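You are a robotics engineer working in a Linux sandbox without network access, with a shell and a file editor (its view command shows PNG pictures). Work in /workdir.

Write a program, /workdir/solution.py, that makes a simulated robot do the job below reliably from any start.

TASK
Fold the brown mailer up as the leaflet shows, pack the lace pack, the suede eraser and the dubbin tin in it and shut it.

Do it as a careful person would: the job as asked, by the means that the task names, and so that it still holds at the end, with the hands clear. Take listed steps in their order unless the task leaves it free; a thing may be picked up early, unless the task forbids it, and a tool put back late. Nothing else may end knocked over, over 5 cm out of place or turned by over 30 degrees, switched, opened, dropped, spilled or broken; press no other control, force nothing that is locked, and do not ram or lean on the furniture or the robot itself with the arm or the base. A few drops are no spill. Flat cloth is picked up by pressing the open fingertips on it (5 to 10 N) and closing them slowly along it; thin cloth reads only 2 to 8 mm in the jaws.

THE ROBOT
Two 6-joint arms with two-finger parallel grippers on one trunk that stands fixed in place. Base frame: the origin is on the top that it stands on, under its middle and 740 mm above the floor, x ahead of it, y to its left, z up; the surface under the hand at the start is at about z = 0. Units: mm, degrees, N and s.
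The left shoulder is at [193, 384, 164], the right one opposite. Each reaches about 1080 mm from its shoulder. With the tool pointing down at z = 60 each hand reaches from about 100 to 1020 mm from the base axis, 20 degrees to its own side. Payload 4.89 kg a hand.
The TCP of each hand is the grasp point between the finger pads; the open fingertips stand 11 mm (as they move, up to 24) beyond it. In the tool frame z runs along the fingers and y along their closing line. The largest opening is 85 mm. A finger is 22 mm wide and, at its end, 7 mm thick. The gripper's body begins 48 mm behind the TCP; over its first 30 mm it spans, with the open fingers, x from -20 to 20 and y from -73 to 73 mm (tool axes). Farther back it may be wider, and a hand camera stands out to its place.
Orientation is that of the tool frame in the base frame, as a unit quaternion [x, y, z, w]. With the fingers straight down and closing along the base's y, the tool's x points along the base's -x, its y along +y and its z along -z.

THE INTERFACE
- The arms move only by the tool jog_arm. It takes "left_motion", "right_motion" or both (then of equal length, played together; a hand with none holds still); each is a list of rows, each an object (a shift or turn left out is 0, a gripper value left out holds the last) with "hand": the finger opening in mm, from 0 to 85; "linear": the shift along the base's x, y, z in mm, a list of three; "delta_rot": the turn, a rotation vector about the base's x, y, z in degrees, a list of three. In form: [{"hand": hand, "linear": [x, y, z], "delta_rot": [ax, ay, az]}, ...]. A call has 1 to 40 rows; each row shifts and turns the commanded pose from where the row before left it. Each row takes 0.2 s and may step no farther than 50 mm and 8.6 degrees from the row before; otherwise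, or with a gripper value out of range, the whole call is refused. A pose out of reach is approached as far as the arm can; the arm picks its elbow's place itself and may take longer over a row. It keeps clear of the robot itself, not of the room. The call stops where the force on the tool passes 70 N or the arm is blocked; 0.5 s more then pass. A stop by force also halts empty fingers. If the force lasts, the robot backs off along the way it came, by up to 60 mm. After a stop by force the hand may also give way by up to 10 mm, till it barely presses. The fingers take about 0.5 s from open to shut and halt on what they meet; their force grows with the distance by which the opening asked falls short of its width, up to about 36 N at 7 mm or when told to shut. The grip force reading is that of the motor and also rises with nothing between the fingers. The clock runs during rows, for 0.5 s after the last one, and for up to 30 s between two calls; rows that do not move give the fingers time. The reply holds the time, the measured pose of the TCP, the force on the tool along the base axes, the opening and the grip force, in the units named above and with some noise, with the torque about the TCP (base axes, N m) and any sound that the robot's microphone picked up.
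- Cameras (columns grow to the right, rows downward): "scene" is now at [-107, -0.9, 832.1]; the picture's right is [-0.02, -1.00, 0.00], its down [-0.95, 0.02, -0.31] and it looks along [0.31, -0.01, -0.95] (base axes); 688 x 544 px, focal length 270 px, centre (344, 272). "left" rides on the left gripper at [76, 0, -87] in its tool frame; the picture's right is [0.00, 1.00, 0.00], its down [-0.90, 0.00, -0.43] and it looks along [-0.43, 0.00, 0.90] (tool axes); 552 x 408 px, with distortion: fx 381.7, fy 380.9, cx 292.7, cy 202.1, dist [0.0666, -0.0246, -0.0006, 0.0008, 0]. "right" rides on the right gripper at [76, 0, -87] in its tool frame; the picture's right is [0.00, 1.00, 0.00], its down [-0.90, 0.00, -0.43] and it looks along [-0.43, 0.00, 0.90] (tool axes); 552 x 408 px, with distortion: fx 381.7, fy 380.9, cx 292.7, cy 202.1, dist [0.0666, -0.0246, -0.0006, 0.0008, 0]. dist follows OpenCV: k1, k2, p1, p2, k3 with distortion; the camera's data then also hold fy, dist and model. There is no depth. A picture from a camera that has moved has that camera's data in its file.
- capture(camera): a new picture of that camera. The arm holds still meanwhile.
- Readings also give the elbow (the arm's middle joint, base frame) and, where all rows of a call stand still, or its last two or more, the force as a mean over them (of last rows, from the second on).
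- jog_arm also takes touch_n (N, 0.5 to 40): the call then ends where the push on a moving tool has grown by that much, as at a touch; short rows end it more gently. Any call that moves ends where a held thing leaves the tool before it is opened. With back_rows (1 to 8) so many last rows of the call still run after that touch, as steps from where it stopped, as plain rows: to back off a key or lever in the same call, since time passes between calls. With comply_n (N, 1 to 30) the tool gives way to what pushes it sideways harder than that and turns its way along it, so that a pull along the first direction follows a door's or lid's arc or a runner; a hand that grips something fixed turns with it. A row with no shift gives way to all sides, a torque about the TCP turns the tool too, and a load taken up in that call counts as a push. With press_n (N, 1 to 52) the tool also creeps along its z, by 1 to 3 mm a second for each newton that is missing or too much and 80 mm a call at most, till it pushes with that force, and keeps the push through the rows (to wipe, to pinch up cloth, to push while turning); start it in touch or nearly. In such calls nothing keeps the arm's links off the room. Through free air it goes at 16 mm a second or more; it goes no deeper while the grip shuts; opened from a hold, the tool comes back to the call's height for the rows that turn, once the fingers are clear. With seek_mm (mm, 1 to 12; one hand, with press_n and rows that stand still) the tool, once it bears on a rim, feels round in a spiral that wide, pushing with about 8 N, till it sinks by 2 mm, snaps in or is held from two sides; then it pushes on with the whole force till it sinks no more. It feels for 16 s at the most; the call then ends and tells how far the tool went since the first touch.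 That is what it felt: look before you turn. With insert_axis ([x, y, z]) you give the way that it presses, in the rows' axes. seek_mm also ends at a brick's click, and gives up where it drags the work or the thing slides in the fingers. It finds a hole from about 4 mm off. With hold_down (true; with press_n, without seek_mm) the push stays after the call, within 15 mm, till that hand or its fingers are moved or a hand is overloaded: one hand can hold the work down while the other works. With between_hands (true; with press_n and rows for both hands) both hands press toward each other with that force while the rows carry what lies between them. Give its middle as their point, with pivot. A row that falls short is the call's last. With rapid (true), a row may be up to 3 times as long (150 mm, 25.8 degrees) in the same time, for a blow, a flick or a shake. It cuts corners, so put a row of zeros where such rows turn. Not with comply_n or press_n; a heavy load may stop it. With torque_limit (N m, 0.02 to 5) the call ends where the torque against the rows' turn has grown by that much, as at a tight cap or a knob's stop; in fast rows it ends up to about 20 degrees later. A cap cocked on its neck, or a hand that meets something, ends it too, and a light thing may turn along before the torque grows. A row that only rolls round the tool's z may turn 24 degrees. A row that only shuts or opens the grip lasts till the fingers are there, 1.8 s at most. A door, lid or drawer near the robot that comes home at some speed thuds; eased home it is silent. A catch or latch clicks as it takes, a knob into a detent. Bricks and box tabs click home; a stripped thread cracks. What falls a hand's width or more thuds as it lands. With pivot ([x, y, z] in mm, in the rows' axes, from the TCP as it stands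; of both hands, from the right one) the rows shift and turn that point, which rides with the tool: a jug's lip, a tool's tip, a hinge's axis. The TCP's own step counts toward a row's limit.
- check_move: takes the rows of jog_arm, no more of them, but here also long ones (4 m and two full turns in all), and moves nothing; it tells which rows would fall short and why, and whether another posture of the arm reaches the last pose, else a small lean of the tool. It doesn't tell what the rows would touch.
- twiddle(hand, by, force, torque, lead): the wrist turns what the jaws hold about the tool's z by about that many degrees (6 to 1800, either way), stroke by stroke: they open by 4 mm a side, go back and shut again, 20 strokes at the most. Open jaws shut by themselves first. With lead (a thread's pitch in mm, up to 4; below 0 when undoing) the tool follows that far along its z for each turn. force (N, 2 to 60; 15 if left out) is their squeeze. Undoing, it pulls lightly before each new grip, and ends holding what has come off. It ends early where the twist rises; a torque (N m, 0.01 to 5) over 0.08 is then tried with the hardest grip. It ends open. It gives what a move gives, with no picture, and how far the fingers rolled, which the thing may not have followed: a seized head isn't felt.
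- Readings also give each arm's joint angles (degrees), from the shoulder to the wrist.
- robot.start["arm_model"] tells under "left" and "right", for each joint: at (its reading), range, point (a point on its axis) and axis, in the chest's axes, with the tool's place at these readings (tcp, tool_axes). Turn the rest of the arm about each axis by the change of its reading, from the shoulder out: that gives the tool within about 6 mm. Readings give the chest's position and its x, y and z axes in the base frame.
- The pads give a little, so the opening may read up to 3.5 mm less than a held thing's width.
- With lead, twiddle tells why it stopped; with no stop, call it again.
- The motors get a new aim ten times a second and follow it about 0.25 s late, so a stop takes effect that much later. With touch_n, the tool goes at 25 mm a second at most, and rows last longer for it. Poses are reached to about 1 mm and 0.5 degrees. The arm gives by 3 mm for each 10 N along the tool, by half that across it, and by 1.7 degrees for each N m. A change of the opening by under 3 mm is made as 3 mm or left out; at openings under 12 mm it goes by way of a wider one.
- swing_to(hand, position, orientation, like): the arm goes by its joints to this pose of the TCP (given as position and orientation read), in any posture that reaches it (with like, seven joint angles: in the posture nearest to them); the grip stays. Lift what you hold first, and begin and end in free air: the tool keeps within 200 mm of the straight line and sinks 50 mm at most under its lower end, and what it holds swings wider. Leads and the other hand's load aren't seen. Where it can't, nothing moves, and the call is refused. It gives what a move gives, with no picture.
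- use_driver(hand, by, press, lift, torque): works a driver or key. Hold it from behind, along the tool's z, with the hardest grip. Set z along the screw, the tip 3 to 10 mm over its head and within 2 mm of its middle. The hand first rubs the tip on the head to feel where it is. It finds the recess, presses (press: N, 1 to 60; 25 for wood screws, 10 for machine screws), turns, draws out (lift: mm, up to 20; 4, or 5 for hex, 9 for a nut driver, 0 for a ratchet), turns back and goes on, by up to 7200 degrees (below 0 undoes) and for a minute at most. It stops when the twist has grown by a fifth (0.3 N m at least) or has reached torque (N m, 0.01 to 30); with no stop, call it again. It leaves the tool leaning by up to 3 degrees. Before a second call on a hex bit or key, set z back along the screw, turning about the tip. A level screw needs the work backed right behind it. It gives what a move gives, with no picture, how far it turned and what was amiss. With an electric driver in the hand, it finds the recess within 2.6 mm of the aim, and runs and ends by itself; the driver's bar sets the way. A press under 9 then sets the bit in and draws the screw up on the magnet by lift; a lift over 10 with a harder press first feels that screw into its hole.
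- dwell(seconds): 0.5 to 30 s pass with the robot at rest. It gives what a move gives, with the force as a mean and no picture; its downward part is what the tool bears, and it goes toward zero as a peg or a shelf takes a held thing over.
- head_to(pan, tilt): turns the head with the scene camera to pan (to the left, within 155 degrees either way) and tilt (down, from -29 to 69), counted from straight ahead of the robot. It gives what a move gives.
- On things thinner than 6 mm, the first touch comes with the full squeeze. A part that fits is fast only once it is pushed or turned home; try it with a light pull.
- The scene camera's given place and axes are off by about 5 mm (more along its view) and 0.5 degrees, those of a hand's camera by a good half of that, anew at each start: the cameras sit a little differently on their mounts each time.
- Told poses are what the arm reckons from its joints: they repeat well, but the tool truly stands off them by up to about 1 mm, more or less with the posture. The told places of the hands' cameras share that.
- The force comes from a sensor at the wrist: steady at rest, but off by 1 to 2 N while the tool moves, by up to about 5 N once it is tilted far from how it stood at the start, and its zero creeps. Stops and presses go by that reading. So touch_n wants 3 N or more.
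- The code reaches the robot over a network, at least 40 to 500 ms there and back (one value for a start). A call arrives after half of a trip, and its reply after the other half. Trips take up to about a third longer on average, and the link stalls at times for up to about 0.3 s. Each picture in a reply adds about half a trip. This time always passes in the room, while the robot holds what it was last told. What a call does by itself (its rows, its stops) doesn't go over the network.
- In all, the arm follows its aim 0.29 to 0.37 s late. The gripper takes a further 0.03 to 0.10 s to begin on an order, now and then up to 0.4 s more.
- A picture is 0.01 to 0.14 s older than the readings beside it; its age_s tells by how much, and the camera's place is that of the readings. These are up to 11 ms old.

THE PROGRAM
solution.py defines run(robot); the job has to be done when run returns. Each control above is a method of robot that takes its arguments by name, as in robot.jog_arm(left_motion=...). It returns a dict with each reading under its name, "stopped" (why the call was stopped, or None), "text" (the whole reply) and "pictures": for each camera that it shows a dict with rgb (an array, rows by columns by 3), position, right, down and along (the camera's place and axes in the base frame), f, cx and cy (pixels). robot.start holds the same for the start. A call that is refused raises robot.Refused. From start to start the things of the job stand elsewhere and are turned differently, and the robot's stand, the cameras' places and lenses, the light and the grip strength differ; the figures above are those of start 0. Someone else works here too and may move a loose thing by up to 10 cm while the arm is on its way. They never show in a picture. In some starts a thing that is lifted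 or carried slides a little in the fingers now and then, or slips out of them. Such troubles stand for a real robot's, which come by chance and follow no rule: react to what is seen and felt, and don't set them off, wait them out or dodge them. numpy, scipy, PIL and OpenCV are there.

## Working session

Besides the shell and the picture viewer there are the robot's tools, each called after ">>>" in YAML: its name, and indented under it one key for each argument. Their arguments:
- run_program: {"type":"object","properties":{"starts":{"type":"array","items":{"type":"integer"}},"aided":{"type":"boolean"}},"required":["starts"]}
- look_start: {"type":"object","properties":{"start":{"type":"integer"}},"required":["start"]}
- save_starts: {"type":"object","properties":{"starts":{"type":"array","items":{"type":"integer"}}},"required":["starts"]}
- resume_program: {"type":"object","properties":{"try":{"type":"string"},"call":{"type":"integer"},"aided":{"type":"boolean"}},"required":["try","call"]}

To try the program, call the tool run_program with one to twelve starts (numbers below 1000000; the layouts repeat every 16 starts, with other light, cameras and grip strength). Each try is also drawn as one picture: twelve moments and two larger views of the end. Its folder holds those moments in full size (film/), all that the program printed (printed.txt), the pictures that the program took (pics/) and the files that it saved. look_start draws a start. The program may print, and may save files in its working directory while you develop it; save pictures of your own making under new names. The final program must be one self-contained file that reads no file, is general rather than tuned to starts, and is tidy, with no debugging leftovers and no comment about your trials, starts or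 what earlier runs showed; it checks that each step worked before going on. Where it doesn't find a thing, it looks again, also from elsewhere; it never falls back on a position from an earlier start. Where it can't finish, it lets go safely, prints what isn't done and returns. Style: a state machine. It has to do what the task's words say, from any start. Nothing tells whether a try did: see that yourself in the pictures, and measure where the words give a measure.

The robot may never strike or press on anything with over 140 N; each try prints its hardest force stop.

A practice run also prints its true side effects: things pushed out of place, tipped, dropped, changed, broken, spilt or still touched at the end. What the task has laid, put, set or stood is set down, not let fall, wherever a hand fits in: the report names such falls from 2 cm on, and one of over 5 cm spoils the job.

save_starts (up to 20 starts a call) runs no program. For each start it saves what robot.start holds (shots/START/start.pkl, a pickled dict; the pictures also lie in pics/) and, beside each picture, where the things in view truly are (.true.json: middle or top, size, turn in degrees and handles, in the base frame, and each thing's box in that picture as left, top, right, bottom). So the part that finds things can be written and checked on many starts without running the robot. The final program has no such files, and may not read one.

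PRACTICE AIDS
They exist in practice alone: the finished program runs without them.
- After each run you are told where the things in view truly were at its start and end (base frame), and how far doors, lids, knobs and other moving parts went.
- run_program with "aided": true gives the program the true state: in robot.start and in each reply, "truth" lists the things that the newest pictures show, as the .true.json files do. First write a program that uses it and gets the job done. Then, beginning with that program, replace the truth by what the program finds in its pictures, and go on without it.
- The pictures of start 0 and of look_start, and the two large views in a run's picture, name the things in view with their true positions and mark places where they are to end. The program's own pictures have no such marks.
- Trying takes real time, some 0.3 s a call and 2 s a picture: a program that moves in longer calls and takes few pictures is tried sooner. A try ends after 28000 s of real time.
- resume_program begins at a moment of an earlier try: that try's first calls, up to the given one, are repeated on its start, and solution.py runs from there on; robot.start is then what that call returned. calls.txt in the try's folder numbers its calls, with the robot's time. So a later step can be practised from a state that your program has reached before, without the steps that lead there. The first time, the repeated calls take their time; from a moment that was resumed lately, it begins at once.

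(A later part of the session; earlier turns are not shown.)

```bash
cd /workdir && cat src/d_job.py
```

```text
# ---------------------------------------------------------------- the job

State = namedtuple('State', 'aim stroke reached tries')


class Job:
    """The strokes, and the states that run them."""

    def __init__(self, robot):
        self.link = Link(robot)
        self.left, self.right = Hand(self.link, LEFT), Hand(self.link, RIGHT)
        self.hands = {LEFT: self.left, RIGHT: self.right}
        self.eye = Eye(self.right)
        self.locked, self.lid_down = set(), False
        self.attempts, self.attempt = Counter(), 0

    @property
    def box(self):
        return self.eye.box

    def folded(self, crease, least, side=0):
        return self.eye.shape[crease, side] >= least

    def stowed(self, good):
        """Whether a good lies in the box, clear of where the wings and the tuck flap come down."""
        place = self.eye.in_box(good)
        return bool(place) and not self.stowage_fault(good, place).any()

    def stowage_fault(self, good, place):
        """The least shift (u, v) that would bring a good within bounds."""
        u, v, _ = self.box.local(place.origin)
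        half = np.abs(self.box.axes.T @ place.axes)[:2, :2] @ (good.length / 2, good.width / 2)
        half_u, half_v = half if good.length > good.width else (good.width / 2,) * 2
        return vec(np.clip(u, half_u - 75, 75 - half_u) - u, max(half_v - 46.5 - v, 0))

    def tucked_in(self):
        """Whether the lid is nearly down, with nothing of it sticking out."""
        return self.folded('lid', 65) and self.folded('flap', 75)

    def phases(self):
        """The states in their order. Within a phase, a goal that comes undone is worked at again."""
        def ears(side):
            return State(f'fold the {self.hands[side].name} ears in', lambda: self.fold_ears(side),
                         lambda: self.folded('back ear', 45, side) and self.folded('front ear', 82, side), 3)

        def roll(side):
            return State(f'start the {self.hands[side].name} wall', lambda: self.roll(side),
                         lambda: self.folded('outer', 13, side), 4)

        def lock(side):
            return State(f'lock the {self.hands[side].name} wall', lambda: self.fold_side(side),
                         lambda: side in self.locked, 5)

        def pack(good):
            return State(f'pack the {good.name}', lambda: self.pack(good), lambda: self.stowed(good), 9)

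        def wing(side):
            return State(f'fold the {self.hands[side].name} wing', lambda: self.fold_wing(side),
                         lambda: self.folded('wing', 87, side) or self.folded('lid', 25), 3)

        return [
            [State('find the mailer', self.survey, lambda: self.eye.found, 3)],
            [State('lift the lid off the table', self.raise_lid, lambda: self.folded('back', 11), 6)],
            [State('make room round the mailer', self.shift, lambda: self.box.near(FLAT_PLACE, 10, 5), 10)],
            [State('raise the lid', self.raise_lid, lambda: self.folded('back', 27), 4),
             State('fold the back wall', self.crease_back, lambda: self.folded('back', 70), 3)],
            [State('move the mailer out', self.carry, lambda: self.box.near(FRONT_PLACE, 18, 6), 5)],
            [State('raise the front wall', self.raise_front, lambda: self.folded('front', 14), 7),
             State('fold the front wall', self.crease_front, lambda: self.folded('front', 74), 3)],
            [ears(RIGHT), ears(LEFT), roll(LEFT), lock(LEFT)],
            [State('tuck the right back ear in', self.tuck_ear, lambda: self.folded('back ear', 78, RIGHT), 3),
             roll(RIGHT), lock(RIGHT)],
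            [State('set the box ready', self.set_ready, lambda: self.box.near(BOX_PLACE, 12, 4), 4)],
            [pack(good) for good in GOODS],
            [wing(LEFT), wing(RIGHT),
             State('fold the tuck flap', self.crease_flap,
                   lambda: self.folded('flap', 35) or self.folded('lid', 25), 3),
             State('tuck the lid in', self.tuck_lid, self.tucked_in, 2),
             State('press the lid home', self.press_lid, lambda: self.lid_down, 3)],
        ]

    def work(self, state):
        """One stroke of a state, and a look at what it did."""
        self.attempt = self.attempts[state.aim]
        if self.attempt == state.tries:
            raise Failed(f'{state.tries} tries to {state.aim} were not enough')
        self.attempts[state.aim] += 1
        for action in (state.stroke, self.clear):
            try:
                action()
            except Failed as failure:
                print(f'Trying to {state.aim}: {failure}.')
        self.clear()
        if self.eye.found:
            self.eye.look()

    def clear(self):
        """Take both hands off the mailer."""
        self.right.withdraw()
        if np.linalg.norm(self.left.aim.point - LEFT_ASIDE.point) > 5:
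            self.left.park()

    # -- holding and moving the mailer

    def take_front(self, side, goal=None, **grip):
        """Pinch the front wall with that side's hand and slide the mailer to the goal."""
        hand = self.hands[side]
        self.hands[-side].park()
        hand.pinch(front_pinch_pose(self.box.mirrored(side), **grip), 44)
        if goal:
            self.slide(side, goal, **grip)

    def slide(self, side, goal, **grip):
        hand, there = self.hands[side], front_pinch_pose(goal.mirrored(side), **grip)
        hand.fly(hand.aim.shifted(2 * Z), there.shifted(2 * Z), there, step=10, turn=3, holding=True)
        self.eye.expect_at(goal)

    def take_flap(self, **grip):
        """Pinch the tuck flap with the right hand and stand the back wall upright by it."""
        angle = self.eye.shape[BACK]
        self.right.pinch(flap_pinch_pose(self.box, angle, **grip), 85, 60)
        self.right.move(*[flap_pinch_pose(self.box, a, **grip) for a in np.linspace(angle, 90, 8)],
                        step=8, turn=3, holding=True)

    def shift(self):
        B = self.box
        if B.near(FLAT_PLACE, 10):
            self.turn(FLAT_PLACE.yaw)
        else:
            self.right.drag(B.tool((20, -10, 3.2), 0, (-120, 20)), FLAT_PLACE.origin - B.origin)
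            self.eye.expect_at(Frame(FLAT_PLACE.x, FLAT_PLACE.y, B.yaw))

    def turn(self, yaw):
        """Pin the floor with one finger and push the lid round it with the other."""
        B, side = self.box, LEFT if yaw < self.box.yaw else RIGHT
        pusher, pin = self.hands[side], self.hands[-side]
        v, z = on_wall(1, self.eye.shape[BACK], 190)

        def spot(heading, gap=0):
            return Frame(B.x, B.y, heading, side=side).tool((72.5 + gap, v, z - 14), 0, (0, 14), lead=-11)

        pusher.park()
        pin.hold(B.mirrored(-side).tool((0, 0, 3.2), 0), 4)
        pusher.reach(spot(B.yaw, 25))
        beyond = yaw + 2.5 * side
        pusher.move(*[spot(heading) for heading in np.linspace(B.yaw, beyond, 12)], spot(beyond, 25), step=6)
        pusher.park()
        self.eye.expect_at(Frame(B.x, B.y, yaw))

    def carry(self):
        self.take_flap()
        there = flap_pinch_pose(FRONT_PLACE, 90)
        self.right.move(self.right.aim.shifted(8 * Z), there.shifted(8 * Z), step=8, turn=3, holding=True)
        self.eye.expect_at(FRONT_PLACE)
        self.right.feel(there.shifted(-8 * Z))

    def set_ready(self):
        self.take_front(LEFT, BOX_PLACE)

    # -- folding

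    def survey(self):
        self.eye.survey(vec(*[(200, -85), (260, -200), (260, 40)][self.attempt], 0))

    def raise_lid(self):
        """Lift the back wall, the lid and the flap as one, by friction on the flap's side edge.

        The farther the blank is turned to the right, the sooner the flap would meet the holder's wrist."""
        M, angle = self.box.mirrored(LEFT), self.eye.shape[BACK]
        self.right.hold(floor_hold_pose(self.box), 50)
        v, z = on_wall(1, angle, 196.5)
        start = M.local(self.left.catch_edge(M.tool((85, v, z - 8), 0, lead=-11), M.way(-1, 0, 0), 7).point)

        def arc(a):
            way = vec(*on_wall(1, a, 193.5, 1.3)) - on_wall(1, angle, 193.5, 1.3)
            tip = start + vec(np.interp(a - angle, [0, 8, 50, 100], [0, -2, -2.5, -1]), *way)
            return M.tool(tip, 0, (0, np.interp(a, [15, 60], [0, 14])), lead=-11)

        top = np.interp(self.box.yaw, [-122, -105, -94], [72, 86, 104])
        self.eye.expect(BACK, 0.65 * top - 30)
        self.left.move(*map(arc, np.arange(angle, top + 1, 2)), *map(arc, np.arange(top - 2, top / 2 - 3, -2)))
        self.left.move(self.left.aim.shifted(M.way(30, 0, 0)), step=5)
        self.left.fly(self.left.aim.shifted(M.way(60, 0, 60)))
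        self.left.park()

    def crease_back(self):
        """Push the back wall far over, so that it springs back to upright."""
        B, hand, angle = self.box, self.right, self.eye.shape[BACK]
        hand.park()
        self.left.hold(panel_hold_pose(B.mirrored(LEFT)), 45)
        hand.reach(chain_hook_pose(B, angle).shifted(B.way(0, 18, 0)))
        self.expect_wall('back', 82)
        hand.move(*[chain_hook_pose(B, a) for a in np.linspace(angle, 72, 8)], step=12)
        hand.move(*[back_push_pose(B, a) for a in np.arange(76, 145, 4)], step=10)
        self.press(hand, 28 + 4 * self.attempt)
        hand.move(*[back_push_pose(B, a) for a in np.arange(140, 99, -4)], step=8)
        behind = back_push_pose(B, 100)
        hand.move(behind.shifted(B.way(0, 35, 0)), behind.shifted(B.way(0, 70, 30)), step=8)
        hand.fly(hand.raised(hand.aim.shifted(B.way(0, 20, 0))))

    def expect_wall(self, wall, angle):
        """Pushing a wall far over bends its ears back a little."""
        self.eye.expect((wall, 0), angle)
        for side in self.hands:
            self.eye.expect((wall + ' ear', side), -15)

    def press(self, hand, force):
        hand.bear(force)
        hand.bear(force)
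        hand.move(hand.aim.shifted(10 * Z), step=10)

    def raise_front(self):
        """Lift the front wall by friction on its edge."""
        B, angle = self.box, self.eye.shape[FRONT]
        self.right.hold(B.tool((35, -18, 3.2), 0, (0, 10), lead=11), 45)
        v, z = on_wall(-1, angle, 75.5)
        start = self.left.catch_edge(B.tool((-35, v - 11, z - 8), -90, lead=-11), B.way(0, 1, 0), 12)

        def arc(a):
            way = vec(*on_wall(-1, a, 75.5, 1.6)) - on_wall(-1, angle, 75.5, 1.6)
            return start.shifted(B.way(0, *way) + B.way(0, -3, -10) * np.interp(a, [20, 45], [0, 1]))

        self.eye.expect(FRONT, 25)
        self.left.move(*map(arc, np.arange(angle, 61, 2)), step=4)
        self.left.move(self.left.aim.shifted(B.way(0, -45, -25)), step=5)
        self.left.park()

    def crease_front(self):
        """Push the front wall far over, so that it springs back to upright."""
        B, hand, angle = self.box, self.right, self.eye.shape[FRONT]
        hand.park()
        self.left.hold(panel_hold_pose(B.mirrored(LEFT)), 45)
        hand.reach(front_hook_pose(B, angle).shifted(B.way(0, -12, 0)))
        self.expect_wall('front', 86)
        hand.move(*[front_hook_pose(B, a) for a in np.arange(angle, 75, 4)], step=6)
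        hand.move(*[front_push_pose(B, a) for a in np.linspace(90, 144, 13)], step=7)
        self.press(hand, 31 + 3 * self.attempt)
        hand.move(*[front_push_pose(B, a) for a in np.linspace(140, 90, 12)], front_hook_pose(B, 70), step=8)
        hand.fly(hand.raised(hand.aim))

    def fold_ears(self, side):
        self.take_front(-side, EAR_PLACES[side])
        hand, M = self.hands[side], self.box.mirrored(side)
        if not self.folded('back ear', 45, side):
            start = back_ear_pose(M, -22).shifted(M.way(0, 9, 0))
            hand.reach(start.shifted(M.way(70, 0, 50)), start)
            self.eye.expect(('back ear', side), 66)
            hand.move(*[back_ear_pose(M, a) for a in between([-20, 135, 40], 20)], step=10)
            hand.fly(hand.aim.shifted(M.way(50, -10, 40)))
        if not self.folded('front ear', 78, side):
            hand.reach(front_ear_pose(M, -45))
            self.eye.expect(('front ear', side), 88)
            for swing in ([-45, 90, 168], [168, 75]):
                hand.move(*[front_ear_pose(M, a) for a in between(swing, 13)], step=8)
        hand.park()
        if side == RIGHT:
            self.slide(LEFT, EAR_PLACES[LEFT])

    def tuck_ear(self):
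        """Once the back wall is locked upright, an ear that sticks out would jam the side wall under it."""
        self.take_front(LEFT, SIDE_PLACES[RIGHT])
        B, hand = self.box, self.right
        start = ear_tuck_pose(B, 30)
        hand.reach(start.backed(70), start)
        self.eye.expect(('back ear', RIGHT), 88)
        for swing in ([30, 100, 170], [170, 75]):
            hand.move(*[ear_tuck_pose(B, a) for a in between(swing, 13)], step=8)
        hand.park()

    def roll(self, side):
        """Tip the mailer onto a side wall, so that the table starts its crease."""
        self.take_front(-side, SIDE_PLACES[side])
        hand, M = self.hands[-side], self.box.mirrored(side)
        home, crease, axis = hand.aim, M.point(88, 0, 1.6), np.cross(Z, M.way(1, 0, 0))
        self.eye.expect(('outer', side), 25)
        hand.fly(*[home.turned(crease, axis, a).shifted(min(a / 5, 1.5) * Z) for a in between([0, 60, 0], 20)],
                 holding=True)

    def fold_side(self, side):
        """Roll the side wall up and over the ears, squeeze its tab into the slot and press it home."""
        if side == LEFT:
            self.take_flap(u=35, lean=8)
        else:
            self.take_front(LEFT)
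        hand, M, clicks = self.hands[side], self.box.mirrored(side), self.link.clicks
        begun = self.eye.shape['top', side] + self.eye.shape['inner', side] > 60
        path = [side_pose(M, *knot) for knot in (SIDE_REGRIP if begun else SIDE_RAISE) + SIDE_ROLL]
        hand.reach(path[0])
        for crease, angle in (('outer', 90), ('top', 90), ('inner', 90), ('wing', 0)):
            self.eye.expect((crease, side), angle)
        hand.move(*path[1:], step=7, turn=4)
        for opening, z in SIDE_SQUEEZE:
            hand.aim = hand.aim.opened(opening)
            hand.move(*[side_pose(M, 89.5 - (max(opening + 1, 9.5) + opening) / 2, z, 0, opening)] * 4, step=3)
        hand.grip(22)
        top = M.tool((85, -12, 80), -90)
        hand.move(hand.aim.at_height(100), top.at_height(100), step=20)
        if hand.feel(top.shifted(-8 * Z)):
            hand.bear(15)
        hand.park()
        if self.link.clicks == clicks:
            raise Failed('the tab did not click')
        self.locked.add(side)
        for crease, angle in (('back ear', 90), ('front ear', 90), ('outer', 90), ('top', 88), ('inner', 90)):
            self.eye.settle((crease, side), angle)
        for crease in (BACK, FRONT):
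            self.eye.settle(crease, 87 + 1.5 * len(self.locked))

    def fold_wing(self, side):
        self.take_front(-side, u=38, lean=8)
        hand, M = self.hands[side], self.box.mirrored(side)
        hand.reach(wing_pose(M, -25))
        self.eye.expect(('wing', side), 90)
        for swing in ([-25, 80, 185], [185, 70]):
            hand.move(*[wing_pose(M, a) for a in between(swing, 14)], step=10)
        hand.park()

    def crease_flap(self):
        self.take_front(LEFT, u=38, lean=8)
        B, hand = self.box, self.right
        hand.pinch(crease_pose(B, *FLAP_CREASE[0]), 70)
        self.eye.expect(LID, -6)
        self.eye.expect(FLAP, 47)
        hand.move(*[crease_pose(B, *knot) for knot in between(FLAP_CREASE, 8) + between([FLAP_CREASE[-1], (5, 45)], 16)],
                  step=8, turn=4, holding=True)
        hand.park()
        self.left.grip(25)
        self.left.move(self.left.aim.shifted(B.way(0, -3, 45)), step=20)
        self.left.move(self.left.aim.shifted(B.way(0, -40, 10)))

    def tuck_lid(self):
        """Gather flap and lid between the jaws, swing them into the box and push the lid down."""
        B, hand = self.box, self.right
        hand.park()
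        self.left.hold(side_hold_pose(B.mirrored(LEFT)), 22)
        hand.reach(gather_pose(B, *FLAP_GATHER[0]))
        for crease in (LID, FLAP, ('wing', LEFT), ('wing', RIGHT)):
            self.eye.expect(crease, 90)
        hand.move(*[gather_pose(B, *knot) for knot in between(FLAP_GATHER, 6)], step=6, turn=4)
        hand.move(*[lid_pose(B, *knot) for knot in between(LID_PUSH, 6)], step=6, turn=4)
        hand.bear(10)
        hand.park()

    def press_lid(self):
        """Feel whether the lid lies within the rim, and press on it if it does not."""
        hand = self.right
        hand.reach(self.box.tool((0, -35, 108), 0))
        hand.feel(hand.aim.at_height(70), missed='the lid is not there')
        self.lid_down = hand.aim.point[2] < 78
        if not self.lid_down:
            hand.bear(12 + 6 * self.attempt)

    # -- packing

    def pack(self, good):
        place = self.eye.in_box(good)
        if not self.box.near(BOX_PLACE, 30, 12):
            self.set_ready()
        elif place:
            self.nudge(good, place)
        else:
            self.left.reach(LEFT_ASIDE)
            try:
                self.pick(good)
                self.put(good)
            except Failed:
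                self.set_aside(good)
                raise

    def pick(self, good):
        hand = self.right
        place = self.eye.find(good)
        astride = carry_pose(place, 0, good.width + 13)
        hand.fly(astride.at_height(34))
        calm = hand.read('torque')
        hand.feel(astride.at_height(-2), 4, missed='there is nothing under the fingers')
        if hand.aim.point[2] > 11:
            hand.move(hand.aim.shifted(-2 * Z))
            self.draw_clear(good, place, np.sign((calm - hand.read('torque')) @ place.way(1, 0, 0)))
            raise Failed(f'there is no room for the fingers beside the {good.name}')
        hand.move(carry_pose(place, hand.aim.point[2] + 3.5, good.width).opened(astride.opening))
        if abs(hand.grip(good.width - 8) - good.width) > 5:
            hand.grip(astride.opening)
            raise Failed(f'the {good.name} is not between the jaws')
        hand.move(hand.aim.at_height(45), step=12, holding=True)

    def draw_clear(self, good, place, side):
        """Slide a good toward its free side, unless the finger met it because it has been moved."""
        self.right.move(self.right.aim.at_height(60))
        if self.eye.follow(good, place).near(place, 5):
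            self.right.drag(carry_pose(place, 21, 0), place.way(0, 14 * side, 0))

    def put(self, good):
        """Carry a good low to the box, over its rim and down to its place on the floor."""
        B, hand = self.box, self.right

        def path(v):
            return [packing_pose(B, share * good.u, v, z, good.width).opened(hand.aim.opening) for z, share in PACKING]

        above = path(good.v)[0]
        beside = above.shifted(B.way(-150, -50, 0))
        hand.move(beside.at_height(45), beside, above, step=25, holding=True)
        v = good.v - self.eye.overhang(good) @ B.way(0, 1, 0)
        hand.move(path(v)[0], holding=True)
        if hand.feel(path(v)[1], 4, step=3):
            raise Failed(f'the {good.name} meets the rim')
        hand.move(*path(v)[2:], step=8, holding=True)
        hand.feel(path(v)[-1].at_height(0), 3.5, step=1.5)
        hand.grip(good.width + 6)
        hand.move(*path(v)[:0:-1], step=12)
        hand.fly(hand.aim.shifted(B.way(0, -15, 0)).at_height(120), hand.raised(hand.aim.shifted(B.way(0, -25, 0))))

    def set_aside(self, good):
        """Set what the jaws still hold down on the table beside the box."""
        hand = self.right
        if hand.holds():
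            spare = carry_pose(SPARE_PLACE, 100, good.width).opened(hand.aim.opening)
            hand.move(hand.aim.at_height(100), spare, spare.at_height(35), step=20)
            hand.feel(spare.at_height(-2), 3.5, step=1.5)
            hand.grip(good.width + 14)

    def nudge(self, good, place):
        """Hold the box down and draw a good that lies in it clear of the walls."""
        B, fault = self.box, self.stowage_fault(good, place)
        u, v, _ = B.local(place.origin)
        self.right.park()
        self.left.hold(side_hold_pose(B.mirrored(LEFT)), 15)
        self.right.drag(packing_pose(B, u, v, 20, 0), B.way(*(fault + np.sign(fault) * (4, 2.5)), 0))


def run(robot):
    job = Job(robot)
    phases = job.phases()
    try:
        while phases:
            waiting = [state for state in phases[0] if not state.reached()]
            if waiting:
                job.work(waiting[0])
            else:
                phases.pop(0)
    except Failed as failure:
        print(f'Stopping: {failure}.')
        print('Not done: ' + ', '.join(state.aim for phase in [waiting] + phases[1:] for state in phase) + '.')
    try:
        job.clear()
        job.right.park()
    except Failed as failure:
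        print(f'Could not clear the hands: {failure}.')
```

```bash
cd /workdir && cat mk.sh && cat dev/x_log.py && cat dev/x_sab.py && cat dev/y1.py && cat dev/y2.py && cat dev/chk.py && ls dev runs | head -200
```

```text
#!/bin/sh
cd /workdir && cat src/a_core.py src/b_paths.py src/c_sight.py src/d_job.py > solution.py
for f in "$@"; do cat dev/$f.py >> solution.py; done
python3 -m py_compile solution.py


# ================================================================ DEV (logging only; truth, if any, is only printed)
import pickle, builtins, os


def print(*a):
    builtins.print(*a, file=open('log.txt', 'a'))
    if str(a[0]).startswith(('Trying', 'Stopping', 'Not done', 'Could', '!')): builtins.print(f'[{CALLS[0]}]', *a)


np.set_printoptions(precision=1, suppress=True)
NAMES = {'back wall': ('back', 0), 'front wall': ('front', 0), 'lid': ('lid', 0), 'tuck flap': ('flap', 0)}
for _s, _n in ((LEFT, 'left'), (RIGHT, 'right')):
    for _a, _b in (('back ear', 'back ear'), ('front ear', 'front ear'), ('outer wall', 'outer'), ('wall top', 'top'), ('inner wall', 'inner'), ('lid wing', 'wing')):
        NAMES[f'{_n} {_a}'] = (_b, _s)
SHORT = {k: ''.join(w[0] for w in n.split()).upper() for n, k in NAMES.items()}
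LOOKS = []; SEEN = {}; CALLS = [0]; TAG = ['']; JOB = []; AG = [0]; SAID = {}


def absorb(rep):
    for t in rep.get('truth') or []:
        SEEN[t['name'].replace('brown mailer ', '')] = dict(t, call=CALLS[0])


_call = Link.call
def call(self, control, **kw):
    s = _call(self, control, **kw); CALLS[0] += 1; absorb(self.reading)
    for l in self.reading['text'].splitlines():
        if 'heard' in l: print(f'  [{CALLS[0]}]', l)
    if s and 'as much as' not in s: print(('  ' if 'left the tool' in s else '! ') + f'[{CALLS[0]}] stop:', s[:70])
    return s
Link.call = call


def view(self, zoom=1.0):
    hand = self.hand; rep = hand.link.robot.capture(camera=hand.name); CALLS[0] += 1; absorb(rep)
    pic = dict(rep['pictures'][hand.name]); rec = dict(pic, rgb=cv2.imencode('.png', pic['rgb'])[1])
    rec = dict(pic=rec, zoom=zoom, kind='', tag=TAG[0], call=CALLS[0], seen=dict(SEEN), tips=hand.aim.point, eye={k: (v.copy() if hasattr(v, 'copy') else v) for k, v in vars(self).items() if k not in ('hand', 'overview')}, locked=set(JOB[0].locked))
    pickle.dump(rec, open('looks.pkl', 'ab'))
    return View(pic, zoom)
Eye.view = view


def fresh(name):
    return SEEN[name] if name in SEEN and SEEN[name]['call'] == CALLS[0] else None


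_refine = Fit.refine
def refine(self, *a):
    r = _refine(self, *a); AG[0] = r[1]; return r
Fit.refine = refine

_look = Eye.look
def look(self):
    n = CALLS[0]
    try: _look(self)
    finally:
        s = self.shape; t = SEEN.get('brown mailer'); out = []
        for name, k in NAMES.items():
            tr = fresh(name); off = tr and abs(tr['now'] - s[k]) > 4
            if (abs(s[k] - SAID.get(k, 0)) > 3 and k not in self.settled) or (off and abs(tr['now'] - SAID.get((k, 't'), 999)) > 3):
                out.append(f"{SHORT[k]}={s[k]:.0f}" + (f"/{tr['now']:.0f}" if tr else '')); SAID[k] = s[k]
                if tr: SAID[k, 't'] = tr['now']
        err = f" e{vec(s['x'] - t['centre'][0], s['y'] - t['centre'][1], s['yaw'] - t['yaw'])}" if t else ''
        print(f"[{CALLS[0]}] {self.hand.link.reading['time_s']:.0f}s {TAG[0]}: ({s['x']:.0f},{s['y']:.0f},{s['yaw']:.0f}){err} ag{AG[0]:.2f}", *out)
        if TAG[0].startswith(('pack', 'set the goods')):
            P = [(g, self.in_box(g)) for g in GOODS]
            print('    in box', *[f"{g.name[:4]}{self.box.local(p.origin)[:2]}{(p.yaw - self.box.yaw) % 180 - 90:.0f}" + (f"/{self.box.local(vec(*SEEN[g.name]['centre']))}" if g.name in SEEN else '') for g, p in P if p])
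Eye.look = look

_follow = Eye.follow
def follow(self, good, place):
    p = _follow(self, good, place); t = SEEN.get(good.name)
    if not p.near(place, 5) or t: print(f'    [{CALLS[0]}] {good.name} {place.origin[:2]} -> {p.origin[:2]} {p.yaw:.0f} ag{AG[0]:.2f}', t and p.local(vec(*t['centre']))[:2] if t else '')
    return p
Eye.follow = follow

_overhang = Eye.overhang
def overhang(self, good):
    o = _overhang(self, good); t = SEEN.get(good.name)
    print(f'    [{CALLS[0]}] overhang', (o @ self.box.axes)[:2], f'ag{AG[0]:.2f}', ((vec(*t['centre']) - self.hand.aim.point) @ self.box.axes, t['tilt']) if t else '')
    return o
Eye.overhang = overhang

_press_lid = Job.press_lid
def press_lid(self):
    _press_lid(self); print('!   lid z', round(self.right.aim.point[2], 1))
Job.press_lid = press_lid

_work = Job.work
def work(self, state):
    TAG[0] = state.aim; JOB[:] = [self]; _work(self, state)
    if state.aim.startswith('find'): print('    mount', np.round([self.eye.shape[k] for k in MOUNT], 2).tolist(), os.getcwd())
    if state.aim.startswith('press the lid'): print('!   repeats', {k: n for k, n in self.attempts.items() if n > 1})
Job.work = work


# ---- DEV: provoked failures, chosen by layout (needs aided)
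LAY = [(152,-126),(160,-94),(153,-85),(162,-84),(137,-126),(149,-125),(167,-70),(109,-130),(174,-50),(150,-106),(101,-147),(130,-126),(170,-10),(145,-105),(147,-128),(165,-76)]
PLAN = {}


def drop(hand):
    o = hand.aim.opening; hand.grip(min(o + 22, 85)); hand.grip(o); raise Failed('SABOTAGE, dropped')


_put = Job.put
def put(self, good):
    where = PLAN.pop(good.name, None)
    if where is None: return _put(self, good)
    B, hand = self.box, self.right
    if isinstance(where, tuple):
        self.eye.expect_at(Frame(B.x + where[0], B.y + where[1], B.yaw)); return _put(self, good)
    above = packing_pose(B, 0, good.v, 98, good.width).opened(hand.aim.opening); beside = above.shifted(B.way(-150, -50, 0))
    if where == 'beside': hand.move(beside.at_height(45), step=25, holding=True)
    elif where != 'lift': hand.move(beside.at_height(45), beside, beside.shifted(B.way(150, 50, 0) * where), step=25, holding=True)
    drop(hand)
Job.put = put

_find = Eye.find
def find(self, good):
    p = _find(self, good); d = PLAN.pop('miss ' + good.name, None)
    return p if d is None else Frame(*p.point(*d, 0)[:2], p.yaw)
Eye.find = find

_fold_side = Job.fold_side
def fold_side(self, side):
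    n = PLAN.pop(('squeeze', side), None); keep = SIDE_SQUEEZE[:]
    if n is not None: del SIDE_SQUEEZE[n:]
    try: _fold_side(self, side)
    finally: SIDE_SQUEEZE[:] = keep
Job.fold_side = fold_side

_raise_lid = Job.raise_lid
def raise_lid(self):
    d = PLAN.pop('blank', None)
    if d: self.eye.shape['x'] += d[0]; self.eye.shape['y'] += d[1]
    _raise_lid(self)
Job.raise_lid = raise_lid

_carry = Job.carry
def carry(self):
    if not PLAN.pop('carry', None): return _carry(self)
    self.take_flap(); self.right.move(self.right.aim.shifted(vec(30, 15, 8)), step=8); drop(self.right)
Job.carry = carry

_tuck_lid = Job.tuck_lid
def tuck_lid(self):
    n = PLAN.pop('push', None); keep = LID_PUSH[:]
    if n is not None: del LID_PUSH[n:]; self.right.bear = lambda f: None
    try: _tuck_lid(self)
    finally: LID_PUSH[:] = keep; vars(self.right).pop('bear', None)
Job.tuck_lid = tuck_lid

LACE, ERASER, TIN = [g.name for g in GOODS]
_run = run
def run(robot):
    c = next(t['centre'] for t in robot.start['truth'] if t['name'] == 'brown mailer')
    k = min(range(16), key=lambda i: np.hypot(LAY[i][0] - c[0], LAY[i][1] - c[1]))
    PLAN.update(PLANS.get(k, {})); print('! layout', k, PLAN); _run(robot)


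PLANS = {0: {('squeeze', LEFT): 0, LACE: 'lift'}, 1: {('squeeze', RIGHT): 0, TIN: 'lift'}, 2: {'blank': (45, 35), ERASER: 'beside'},
         3: {'carry': 1, TIN: 1.0}, 4: {LACE: 1.0}, 5: {ERASER: 1.0}, 6: {LACE: 0.2}, 7: {TIN: 'beside', 'miss ' + LACE: (0, 14)},
         8: {ERASER: 0.43}, 9: {LACE: (-30, 35)}, 11: {('squeeze', LEFT): 2, TIN: 0.2}, 13: {'push': 3, 'miss ' + TIN: (12, -10)}}


# ---- DEV: diagnostics of the front lift, the ear strokes and the lock retries (aided)
PLANS = {k: {('squeeze', LEFT if k % 3 else RIGHT): (0, 2, 3)[k // 3 % 3]} for k in range(16)}
TRACE = []; K = [0]


def tr(*names):
    return ' '.join(f"{SHORT[NAMES[n]]}={fresh(n)['now']:.1f}" for n in names if fresh(n))


def where(hand):
    B = JOB[0].box; p = hand.measured(hand.aim)
    t = fresh('brown mailer')
    return f"{hand.name[0]}{B.local(p.point)} F{hand.read('wrist_force') @ B.axes} o{float(hand.read('opening')):.1f}" + (f" box{B.local(vec(*t['centre']))}{t['yaw'] - B.yaw:.1f} t{t.get('tilt')}" if t else '')


_call2 = Link.call
def call(self, control, **kw):
    s = _call2(self, control, **kw)
    if TRACE:
        hand = JOB[0].left if 'left_motion' in kw else JOB[0].right
        print(f'      [{CALLS[0]}]', where(hand), tr(*TRACE))
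    return s
Link.call = call

_move = Hand.move
CHUNK = [0]
def move(self, *poses, step=44.0, turn=8.0, holding=False):
    if not CHUNK[0]: return _move(self, *poses, step=step, turn=turn, holding=holding)
    track = self.track(poses, step, turn)
    for i in range(0, len(track), CHUNK[0]): _move(self, *track[i:i + CHUNK[0]], step=99, turn=9, holding=holding)
Hand.move = move

_catch = Hand.catch_edge
def raise_front(self):
    B, angle = self.box, self.eye.shape[FRONT]
    self.right.hold(B.tool((35, -18, 3.2), 0, (0, 10), lead=11), 45)
    v, z = on_wall(-1, angle, 75.5)
    pose = B.tool((-35, v - 11, z - 8), -90, lead=-11)

    def arc(a):
        way = vec(*on_wall(-1, a, 75.5, 1.6)) - on_wall(-1, angle, 75.5, 1.6)
        return start.shifted(B.way(0, *way) + B.way(0, -3, -10) * np.interp(a, [20, 45], [0, 1]))

    TRACE[:] = ['front wall']
    if self.attempt == 0:
        for force in np.roll([12, 17, 23], K[0]):
            print('   scan', force)
            start = self.left.catch_edge(pose, B.way(0, 1, 0), force)
            self.left.move(*map(arc, np.arange(angle, 13, 2)), step=4)
            self.left.move(self.left.aim.shifted(B.way(0, -15, 0)), step=5)
            self.left.move(self.left.aim.shifted(B.way(0, -10, 20)), step=10)
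    force = (12, 17, 22)[K[0] % 3]; print('   lift', force)
    start = self.left.catch_edge(pose, B.way(0, 1, 0), force)
    self.eye.expect(FRONT, 25)
    self.left.move(*map(arc, np.arange(angle, 61, 2)), step=4)
    TRACE.clear()
    self.left.move(self.left.aim.shifted(B.way(0, -45, -25)), step=5)
    self.left.park()
Job.raise_front = raise_front

_fold_ears = Job.fold_ears
def fold_ears(self, side):
    n = self.hands[side].name
    _tf = self.take_front
    def tf(*a, **k):
        _tf(*a, **k); TRACE[:] = ['back wall', 'lid', n + ' lid wing', n + ' back ear', n + ' front ear']; CHUNK[0] = 7
    self.take_front = tf
    try: _fold_ears(self, side)
    finally: TRACE.clear(); CHUNK[0] = 0; del self.take_front
Job.fold_ears = fold_ears

_fold_side2 = Job.fold_side
def fold_side(self, side):
    n = self.hands[side].name
    TRACE[:] = ['back wall', 'lid', n + ' lid wing', n + ' outer wall', n + ' wall top', n + ' inner wall']
    try: _fold_side2(self, side)
    finally: TRACE.clear()
Job.fold_side = fold_side

_phases = Job.phases
Job.phases = lambda self: _phases(self)[:8]
_run2 = run
def run(robot):
    c = next(t['centre'] for t in robot.start['truth'] if t['name'] == 'brown mailer')
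    K[0] = min(range(16), key=lambda i: np.hypot(LAY[i][0] - c[0], LAY[i][1] - c[1]))
    _run2(robot)
import sys; sys.path.insert(0,'/workdir/dev')
exec(open('/workdir/src/a_core.py').read())
exec(open('/workdir/src/b_paths.py').read())
import geo,kin
np.set_printoptions(precision=1,suppress=True)
def check(tag,hand,B,pose,ang,other=None,n=2,**kw):
    """pose in base frame; B an unmirrored frame"""
    p,R=pose.tcp,pose.axes
    r=geo.armcheck(hand,p,R,pose.opening)
    if r is None: print(tag,'no ik'); return
    c=geo.clear(B.local(p),B.axes.T@R,pose.opening,ang,**kw)[:n]
    o=''
    if other is not None:
        r2=kin.arm('left' if hand=='right' else 'right',other.tcp,other.axes,other.opening)
        o=kin.pairs(r['caps'],r2[1])
    print(f"{tag} {hand[0]} el{r['q'][2]:.0f} q6 {r['q'][4]:.0f} q7 {r['q'][5]:.0f} self{r['self']} post{r['post'][0]} leaf{r['leaf']} low{r['low']}",c,o)
def ev(hand,poses,others=None):
    o=[]; oh='left' if hand=='right' else 'right'
    for k,p in enumerate(poses):
        r=geo.armcheck(hand,p.tcp,p.axes,p.opening)
        d=999
        if r and others is not None:
            q=others; r2=kin.arm(oh,q.tcp,q.axes,q.opening); d=kin.pairs(r['caps'],r2[1])[0] if r2 else -99
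        o.append((r['q'][2],r['self'][0],r['leaf'],r['post'][0],d) if r else (999,-99,-99,-99,-99))
    o=np.array(o); return f"el{o[:,0].max():.0f} s{o[:,1].min():.0f} lf{o[:,2].min():.0f} p{o[:,3].min():.0f}"+(f" o{o[:,4].min():.0f}" if others is not None else '')
def armpanel(hand,B,pose,ang,names=None):
    """least clearance between the arm's links and the panels"""
    r=kin.arm(hand,pose.tcp,pose.axes,pose.opening)
    if r is None: return (-99,'noik')
    best=(999,'')
    for n,pan in geo.panels(ang).items():
        if names and n not in names: continue
        for k,a,b,rad in r[1]:
            if k in('fin','link','base','sh'): continue
            Y=B.local(a+np.linspace(0,1,12)[:,None]*(b-a)); d=geo.pdist(pan,Y).min()-rad
            if d<best[0]: best=(round(float(d)),f'{k}-{n}')
    return best
dev:
base.py
chk.py
d_rig.py
e1.py
e10.py
e11.py
e12.py
e13.py
e14.py
e15.py
e16.py
e17.py
e2.py
e3.py
e4.py
e5.py
e6.py
e7.py
e8.py
e9.py
eye240.py
eyeof.py
geo.py
kin.py
lay.py
m1_core.py
m2_paths.py
m3_steps.py
mont.py
p1.py
p2.py
p3.py
p4.py
p5.py
p6.py
p7.py
p8.py
show.py
t1.py
t10.py
t11.py
t12.py
t13.py
t14.py
t15.py
t16.py
t17.py
t18.py
t19.py
t2.py
t20.py
t21.py
t3.py
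t4.py
t5.py
t6.py
t7.py
t8.py
t9.py
tools.py
v0.py
v1.py
v2.py
v3.py
v4.py
v5.py
v6.py
v7.py
vlib.py
x_log.py
x_resume.py
x_sab.py
x_truth.py
y1.py
y2.py

runs:
002_start1
003_start0
004_start0
005_start0
006_start0
007_start0
008_start0
009_start0
010_start0
011_start0
012_start7
013_start0
014_start0
015_start0
016_start0
017_start0
018_start0
019_start0
020_start0
021_start0
022_start0
023_start0
024_start0
025_start0
026_start0
027_start0
028_start0
029_start0
030_start0
031_start0
032_start0
033_start0
034_start0
035_start0
036_start0
037_start0
038_start0
039_start0
040_start0
041_start0
042_start0
043_start0
044_start0
045_start0
045_start14
045_start3
046_start14
047_start14
048_start0
049_start0
050_start0
051_start0
052_start102
052_start103
052_start104
052_start105
052_start106
052_start107
052_start108
052_start109
053_start118
054_start118
055_start118
056_start130
056_start131
056_start135
056_start137
056_start138
056_start140
056_start142
056_start143
057_start144
057_start145
057_start146
057_start147
057_start148
057_start149
057_start150
057_start151
057_start152
057_start153
057_start155
057_start157
058_start138
058_start140
058_start142
058_start143
058_start146
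058_start148
058_start149
058_start150
058_start155
058_start157
```

```bash
cd /workdir && cat dev/geo.py && cat dev/x_resume.py dev/eyeof.py dev/show.py
```

```text
import numpy as np
from scipy.spatial.transform import Rotation as Rot
import kin
A=lambda *v: np.array(v,float)
EAR=[(0,3),(43,3),(47,7),(47,61),(24,74.5),(0,74.5)]
WING=[(0,3),(20,7),(37,16),(52,29),(65.5,45),(65.5,70),(0,96)]
FLAP=[(0,-72.5),(46,-72.5),(58,-69),(65.5,-61),(68.5,-50),(68.5,50),(65.5,61),(58,69),(46,72.5),(0,72.5)]
def rect(l,w,w2=None): w2=w2 or w; return [(0,-w),(l,-w2),(l,w2),(0,w)]
def panels(a):
    """name -> (origin, e1 (away from hinge), e2 (along hinge), n (inner face), polygon)"""
    g=lambda k: np.radians(a.get(k,0.)); P={}
    def add(name,o,d,e,n,poly):
        t=g(name); d,n=np.cos(t)*d+np.sin(t)*n,np.cos(t)*n-np.sin(t)*d
        P[name]=(o,d,e,n,np.array(poly,float)); return o,d,e,n
    U,V,Z=np.eye(3); c=1.6*Z
    add('floor',c-88*U,U,V,Z,rect(176,51.5))
    for w,s in (('B',1),('F',-1)):
        o,d,e,n=add(w,c+s*51.5*V,s*V,U,Z,rect(75.5,85))
        for q,t in (('L',-1),('R',1)): add(q+w+'E',o+t*85*U,t*U,d,n,EAR)
        if w=='B':
            o,d,e,n=add('lid',o+75.5*d,d,U,n,rect(99.5,77.5))
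            for q,t in (('L',-1),('R',1)): add(q+'W',o+t*77.5*U,t*U,d,n,WING)
            add('flap',o+99.5*d,d,U,n,FLAP)
    for q,t in (('L',-1),('R',1)):
        o,d,e,n=add(q+'O',c+t*88*U,t*U,V,Z,rect(76,53.5))
        o,d,e,n=add(q+'T',o+76*d,d,V,n,rect(6.5,49))
        add(q+'I',o+6.5*d,d,V,n,rect(74,49,46.5))
    return P
def pdist(pan,X):
    o,d,e,n,poly=pan; r=X-o; q=np.stack([r@d,r@e],-1); h=np.abs(r@n)
    a=poly; b=np.roll(poly,-1,0); ab=b-a
    w=q[:,None]-a[None]; t=np.clip((w*ab).sum(-1)/(ab*ab).sum(-1),0,1)
    D=np.linalg.norm(w-t[...,None]*ab,axis=-1).min(1)
    cr=ab[None,:,0]*w[...,1]-ab[None,:,1]*w[...,0]
    D[(cr>=0).all(1)|(cr<=0).all(1)]=0
    return np.where(D>0,np.hypot(D,np.maximum(h-1.6,0)),h-1.6)
def boxpts(x,y,z,st=6):
    ax=[np.linspace(a,b,max(2,int(np.ceil(abs(b-a)/st))+1)) for a,b in (x,y,z)]
    G=np.stack(np.meshgrid(*ax,indexing='ij'),-1); m=np.ones(G.shape[:3],bool); m[1:-1,1:-1,1:-1]=0
    return G[m]
_c={}
def grip(g):
    g=round(g)
    if g in _c: return _c[g]
    w=g/2; tz=kin.tipz(g); parts={}
    f=[];k=[]
    ky=np.interp(g,[0,40,85],[63,72,75]); kz=np.interp(g,[0,40,85],[-62,-70,-80])
    for s in (1,-1):
        f+=[boxpts((-11,11),(s*w,s*(w+7)),(tz-37,tz),4),boxpts((-9,9),(s*(w+7),s*(w+12.5)),(tz-37,tz-7),5)]
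        for t in np.linspace(0,1,7):
            y=(1-t)*(w+25)+t*ky; z=(1-t)*(tz-42)+t*kz
            k.append(boxpts((-17,17),(s*(y-20),s*y),(z-4,z+2),9))
        k.append(boxpts((-19.5,19.5),(s*w,s*(w+20)),(tz-50,tz-38),7))
    parts['fin']=np.vstack(f); parts['link']=np.vstack(k)
    parts['palm']=boxpts((-20,20),(-45,45),(-100,-48),10)
    t=np.radians(np.arange(0,360,15))
    parts['body']=np.vstack([np.stack([r*np.cos(t),r*np.sin(t),z+0*t],-1) for z,r in [(-80,30),(-90,36)]+[(z,39) for z in range(-100,-285,-12)]])
    parts['cam']=np.vstack([boxpts((72,100),(-22,22),(-115,-80),8),boxpts((38,80),(-12,12),(-125,-108),10)])
    parts['lamp']=boxpts((-56,-38),(-16,16),(-120,-82),7)
    names=np.concatenate([[n]*len(p) for n,p in parts.items()])
    _c[g]=(np.vstack(list(parts.values())),names); return _c[g]
def clear(p,R,g,ang,skip=(),tipskip=(),tipr=14):
    """min clearance of the gripper (pose in the box frame) to each panel"""
    X0,names=grip(g); X=p+X0@R.T; out=[]; tz=kin.tipz(g)
    for n,pan in panels(ang).items():
        if n in skip: continue
        D=pdist(pan,X)
        if n in tipskip: D=np.where(X0[:,2]>tz-tipr,99,D)
        i=D.argmin(); out.append((round(float(D[i]),1),n,str(names[i])))
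    m=names!='fin'; i=X[m,2].argmin(); out.append((round(float(X[m,2][i]),1),'table',str(names[m][i])))
    return sorted(out)
def leaflet(c,yaw):
    a=np.radians(yaw); U=A(np.cos(a),np.sin(a),0); V=A(-np.sin(a),np.cos(a),0); t=np.radians(54)
    d=np.cos(t)*V+np.sin(t)*A(0,0,1); L=265/np.sin(t)
    return (A(c[0],c[1],133)-d*L/2,d,U,np.cross(U,d),np.array(rect(L,210),float))
LAY=[((152,-126),-92,(542,-4),-85),((160,-94),-93,(609,-25),-91),((153,-85),-69,(582,-55),-81),((162,-84),-58,(558,-74),-95),((137,-126),-79,(600,-42),-95),((149,-125),-92,(586,-92),-86),((167,-70),-126,(570,-106),-105),((109,-130),-95,(600,-126),-92),((174,-50),-82,(603,-7),-97),((150,-106),-107,(566,18),-85),((101,-147),-99,(597,-6),-84),((130,-126),-83,(532,-146),-90),((170,-10),-122,(597,-64),-84),((145,-105),-70,(546,-118),-82),((147,-128),-128,(569,-101),-93),((165,-76),-104,(562,-31),-86)]
LEAF=[leaflet(l[2],l[3]) for l in LAY]
def armcheck(hand,p,R,g=0,leaves=LEAF):
    r=kin.arm(hand,p,R,g)
    if r is None: return None
    q,caps=r
    X=np.vstack([p+grip(g)[0][::3]@R.T]); lf=min(pdist(l,X).min() for l in leaves)
    for k,a,b,rad in caps:
        if k in('w1','w2','w3','fa'):
            Y=a+np.linspace(0,1,6)[:,None]*(b-a); lf=min(lf,min(pdist(l,Y).min() for l in leaves)-rad)
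    low=min(min(a[2],b[2])-rad for k,a,b,rad in caps if k in('w1','w2','w3','fa'))
    return dict(q=q.round(),self=kin.selfclear(caps),post=kin.pairs([c for c in caps if c[0] not in('sh','base')],kin.POST),leaf=round(float(lf)),low=round(low),caps=caps)
if __name__=='__main__':
    for k,l in enumerate(LEAF):
        print(k,(l[0]+210*l[2]).round(),(l[0]-210*l[2]).round())


# ---- resume hook: the eye's state is given as text (dev/eyeof.py RUN CALL)
def resume(robot, eye, locked=()):
    robot.start = robot.dwell(seconds=0.5); absorb(robot.start)
    job = Job(robot); JOB[:] = [job]
    for k, v in eye.items(): setattr(job.eye, k, v)
    job.locked |= set(locked)
    return job


def play(job, first, last=None):
    phases = job.phases()
    ix = lambda a: a if a is None else next(i for i, p in enumerate(phases) if any(a in s.aim for s in p))
    for phase in phases[ix(first):ix(last)]:
        while True:
            waiting = [s for s in phase if not s.reached()]
            if not waiting: break
            try: job.work(waiting[0])
            except Failed as failure:
                print(f'Stopping: {failure}.'); return False
    return True
"""python3 dev/eyeof.py RUN CALL -> prints 'EYE = ...; LOCKED = ...' as the eye stood after the look at CALL (taken from the next record)"""
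import sys; sys.path.insert(0,'/workdir/dev')
from show import looks
import numpy as np
L=looks(sys.argv[1]); c=int(sys.argv[2])
l=next(l for l in L if l['call']>c); l0=[l for l in L if l['call']<=c][-1]; e=l['eye']
r=lambda d:{a:round(float(b),2) for a,b in d.items()}
print(f"\n\nEYE = dict(found=True, tint=np.array({[round(float(t),4) for t in e['tint']]}), shape={r(e['shape'])}, rest={r(e['rest'])}, expected={{}}, settled={l0['eye']['settled'] or 'set()'})")
print(f"LOCKED = {l0['locked'] or 'set()'}")
import sys,pickle,cv2,numpy as np
def sheet(items,out,cols=4,scale=.6):
    ims=[]
    for im,tag in items:
        im=cv2.resize(np.ascontiguousarray(im),None,fx=scale,fy=scale,interpolation=cv2.INTER_AREA); cv2.putText(im,tag,(3,12),0,.42,(255,0,0)); ims.append(im)
    while len(ims)%cols: ims.append(ims[0]*0)
    cv2.imwrite(out,np.vstack([np.hstack(ims[i:i+cols]) for i in range(0,len(ims),cols)])[...,::-1])
def looks(run):
    f=open(f'/workdir/runs/{run}/looks.pkl','rb'); L=[]
    while f.peek(1):
        r=pickle.load(f); L+=r if isinstance(r,list) else [r]
    for l in L: l['pic']['rgb']=cv2.imdecode(l['pic']['rgb'],1); l['run']=run
    return L
if __name__=='__main__':
    L=looks(sys.argv[1]); idx=eval(sys.argv[2]) if len(sys.argv)>2 else range(len(L))
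    sheet([(L[i]['pic']['rgb'],f"{i} c{L[i]['call']} {L[i]['tag']}") for i in idx],'/workdir/tmp/m.png',int(sys.argv[3]) if len(sys.argv)>3 else 4,float(sys.argv[4]) if len(sys.argv)>4 else .6)
```

```bash
cd /workdir && grep -H "lift the lid off" runs/05[678]_*/log.txt | cut -c1-170; cat runs/056_start140/log.txt | cut -c1-200 | head -70
```

```text
runs/057_start144/log.txt:[37] 88s lift the lid off the table: (153,-126,-93) e[0.6 0.5 0.7] ag0.88 BW=39/38
runs/057_start145/log.txt:[35] 85s lift the lid off the table: (159,-92,-94) e[ 0.3  0.4 -0.5] ag0.87 BW=3/5
runs/057_start145/log.txt:[55] 139s lift the lid off the table: (157,-89,-95) e[-0.5  0.7 -0.1] ag0.88 BW=40/40
runs/057_start145/log.txt:!   repeats {'lift the lid off the table': 2, 'make room round the mailer': 3, 'lock the right wall': 2, 'pack the dubbin tin': 2}
runs/057_start146/log.txt:Trying to lift the lid off the table: the edge of the card is not there.
runs/057_start146/log.txt:[29] 69s lift the lid off the table: (148,-82,-70) e[-1.1  0.6 -0.7] ag0.88
runs/057_start146/log.txt:[51] 131s lift the lid off the table: (145,-81,-71) e[-0.5  0.2 -0.1] ag0.86 BW=38/38
runs/057_start146/log.txt:!   repeats {'lift the lid off the table': 2, 'make room round the mailer': 3, 'raise the front wall': 5, 'pack the suede eraser': 2}
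runs/057_start147/log.txt:[39] 84s lift the lid off the table: (158,-85,-59) e[-0.7 -1.5 -0.1] ag0.87
runs/057_start147/log.txt:[62] 140s lift the lid off the table: (159,-84,-60) e[-0.7 -1.8 -0. ] ag0.83 BW=39/38
runs/057_start147/log.txt:!   repeats {'lift the lid off the table': 2, 'make room round the mailer': 4, 'move the mailer out': 2}
runs/057_start148/log.txt:[37] 82s lift the lid off the table: (133,-125,-80) e[-0.6 -0.6  0.3] ag0.87 BW=39/38
runs/057_start149/log.txt:[36] 86s lift the lid off the table: (148,-123,-93) e[-0.1  0.2  0.4] ag0.88 BW=41/39
runs/057_start150/log.txt:[34] 78s lift the lid off the table: (169,-66,-127) e[-2.1  4.1  0.1] ag0.90 BW=24/24
runs/057_start151/log.txt:[36] 87s lift the lid off the table: (107,-127,-96) e[-0.8  0.6 -0.3] ag0.79 BW=8/9
runs/057_start151/log.txt:[55] 140s lift the lid off the table: (105,-125,-96) e[ 0.1  0.2 -0.8] ag0.81 BW=33/32 TF=-0/-8
runs/057_start151/log.txt:!   repeats {'lift the lid off the table': 2, 'make room round the mailer': 3, 'raise the front wall': 2, 'pack the lace pack': 2, 'pack the dub
runs/057_start152/log.txt:[36] 92s lift the lid off the table: (169,-47,-83) e[-0.6 -0.3 -0.2] ag0.89 BW=39/38
runs/057_start153/log.txt:[34] 88s lift the lid off the table: (148,-103,-108) e[-1.1  0.4  0.1] ag0.90 BW=28/29
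runs/057_start155/log.txt:[36] 84s lift the lid off the table: (127,-122,-84) e[-0.4  1.1  0.1] ag0.87 BW=38/38
runs/057_start157/log.txt:[34] 84s lift the lid off the table: (142,-105,-71) e[-0.  -2.  -0.8] ag0.87
runs/057_start157/log.txt:[57] 146s lift the lid off the table: (140,-103,-72) e[-0.4 -1.7 -0.5] ag0.84 BW=34/33
runs/057_start157/log.txt:!   repeats {'lift the lid off the table': 2, 'make room round the mailer': 2, 'raise the front wall': 2, 'pack the dubbin tin': 2}
runs/058_start138/log.txt:[33] 89s lift the lid off the table: (101,-147,-100) e[-0.  -0.6 -0.1] ag0.74 BW=22/21
runs/058_start140/log.txt:[37] 82s lift the lid off the table: (169,-6,-123) e[-1.   2.2  0. ] ag0.87 BW=24/24
runs/058_start142/log.txt:[35] 77s lift the lid off the table: (148,-126,-128) e[0.1 0.  0.5] ag0.86 BW=12/13
runs/058_start143/log.txt:[37] 93s lift the lid off the table: (165,-75,-105) e[-0.3 -0.7 -0.1] ag0.94
runs/058_start143/log.txt:[55] 144s lift the lid off the table: (163,-72,-105) e[-0.7  0.2 -0.4] ag0.94 BW=30/31
runs/058_start146/log.txt:[34] 89s lift the lid off the table: (150,-83,-70) e[-0.   0.3 -0.3] ag0.88
runs/058_start146/log.txt:[58] 155s lift the lid off the table: (147,-81,-71) e[-1.7  0.6 -0.3] ag0.86 BW=16/17
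runs/058_start148/log.txt:[40] 85s lift the lid off the table: (135,-126,-80) e[ 0.2 -0.9  0.3] ag0.87 BW=39/39
runs/058_start149/log.txt:[39] 88s lift the lid off the table: (148,-123,-93) e[-0.6  0.5  0.1] ag0.88 BW=41/39
runs/058_start150/log.txt:[33] 77s lift the lid off the table: (168,-65,-127) e[ 1.3  0.6 -0.5] ag0.98
runs/058_start150/log.txt:[55] 131s lift the lid off the table: (169,-62,-128) e[1.  1.3 0.2] ag0.88 BW=23/23
runs/058_start155/log.txt:[37] 84s lift the lid off the table: (127,-122,-84) e[-0.2  0.6  0.1] ag0.89 BW=39/38
runs/058_start157/log.txt:[36] 87s lift the lid off the table: (143,-105,-71) e[-0.4 -1.2  0.1] ag0.87
runs/058_start157/log.txt:[59] 148s lift the lid off the table: (141,-104,-72) e[-0.4 -0.9 -0.5] ag0.86
runs/058_start157/log.txt:[82] 207s lift the lid off the table: (137,-102,-72) e[-0.6 -1.1 -0.3] ag0.82 BW=19/19cat: runs/056_start140/log.txt: No such file or directory
```

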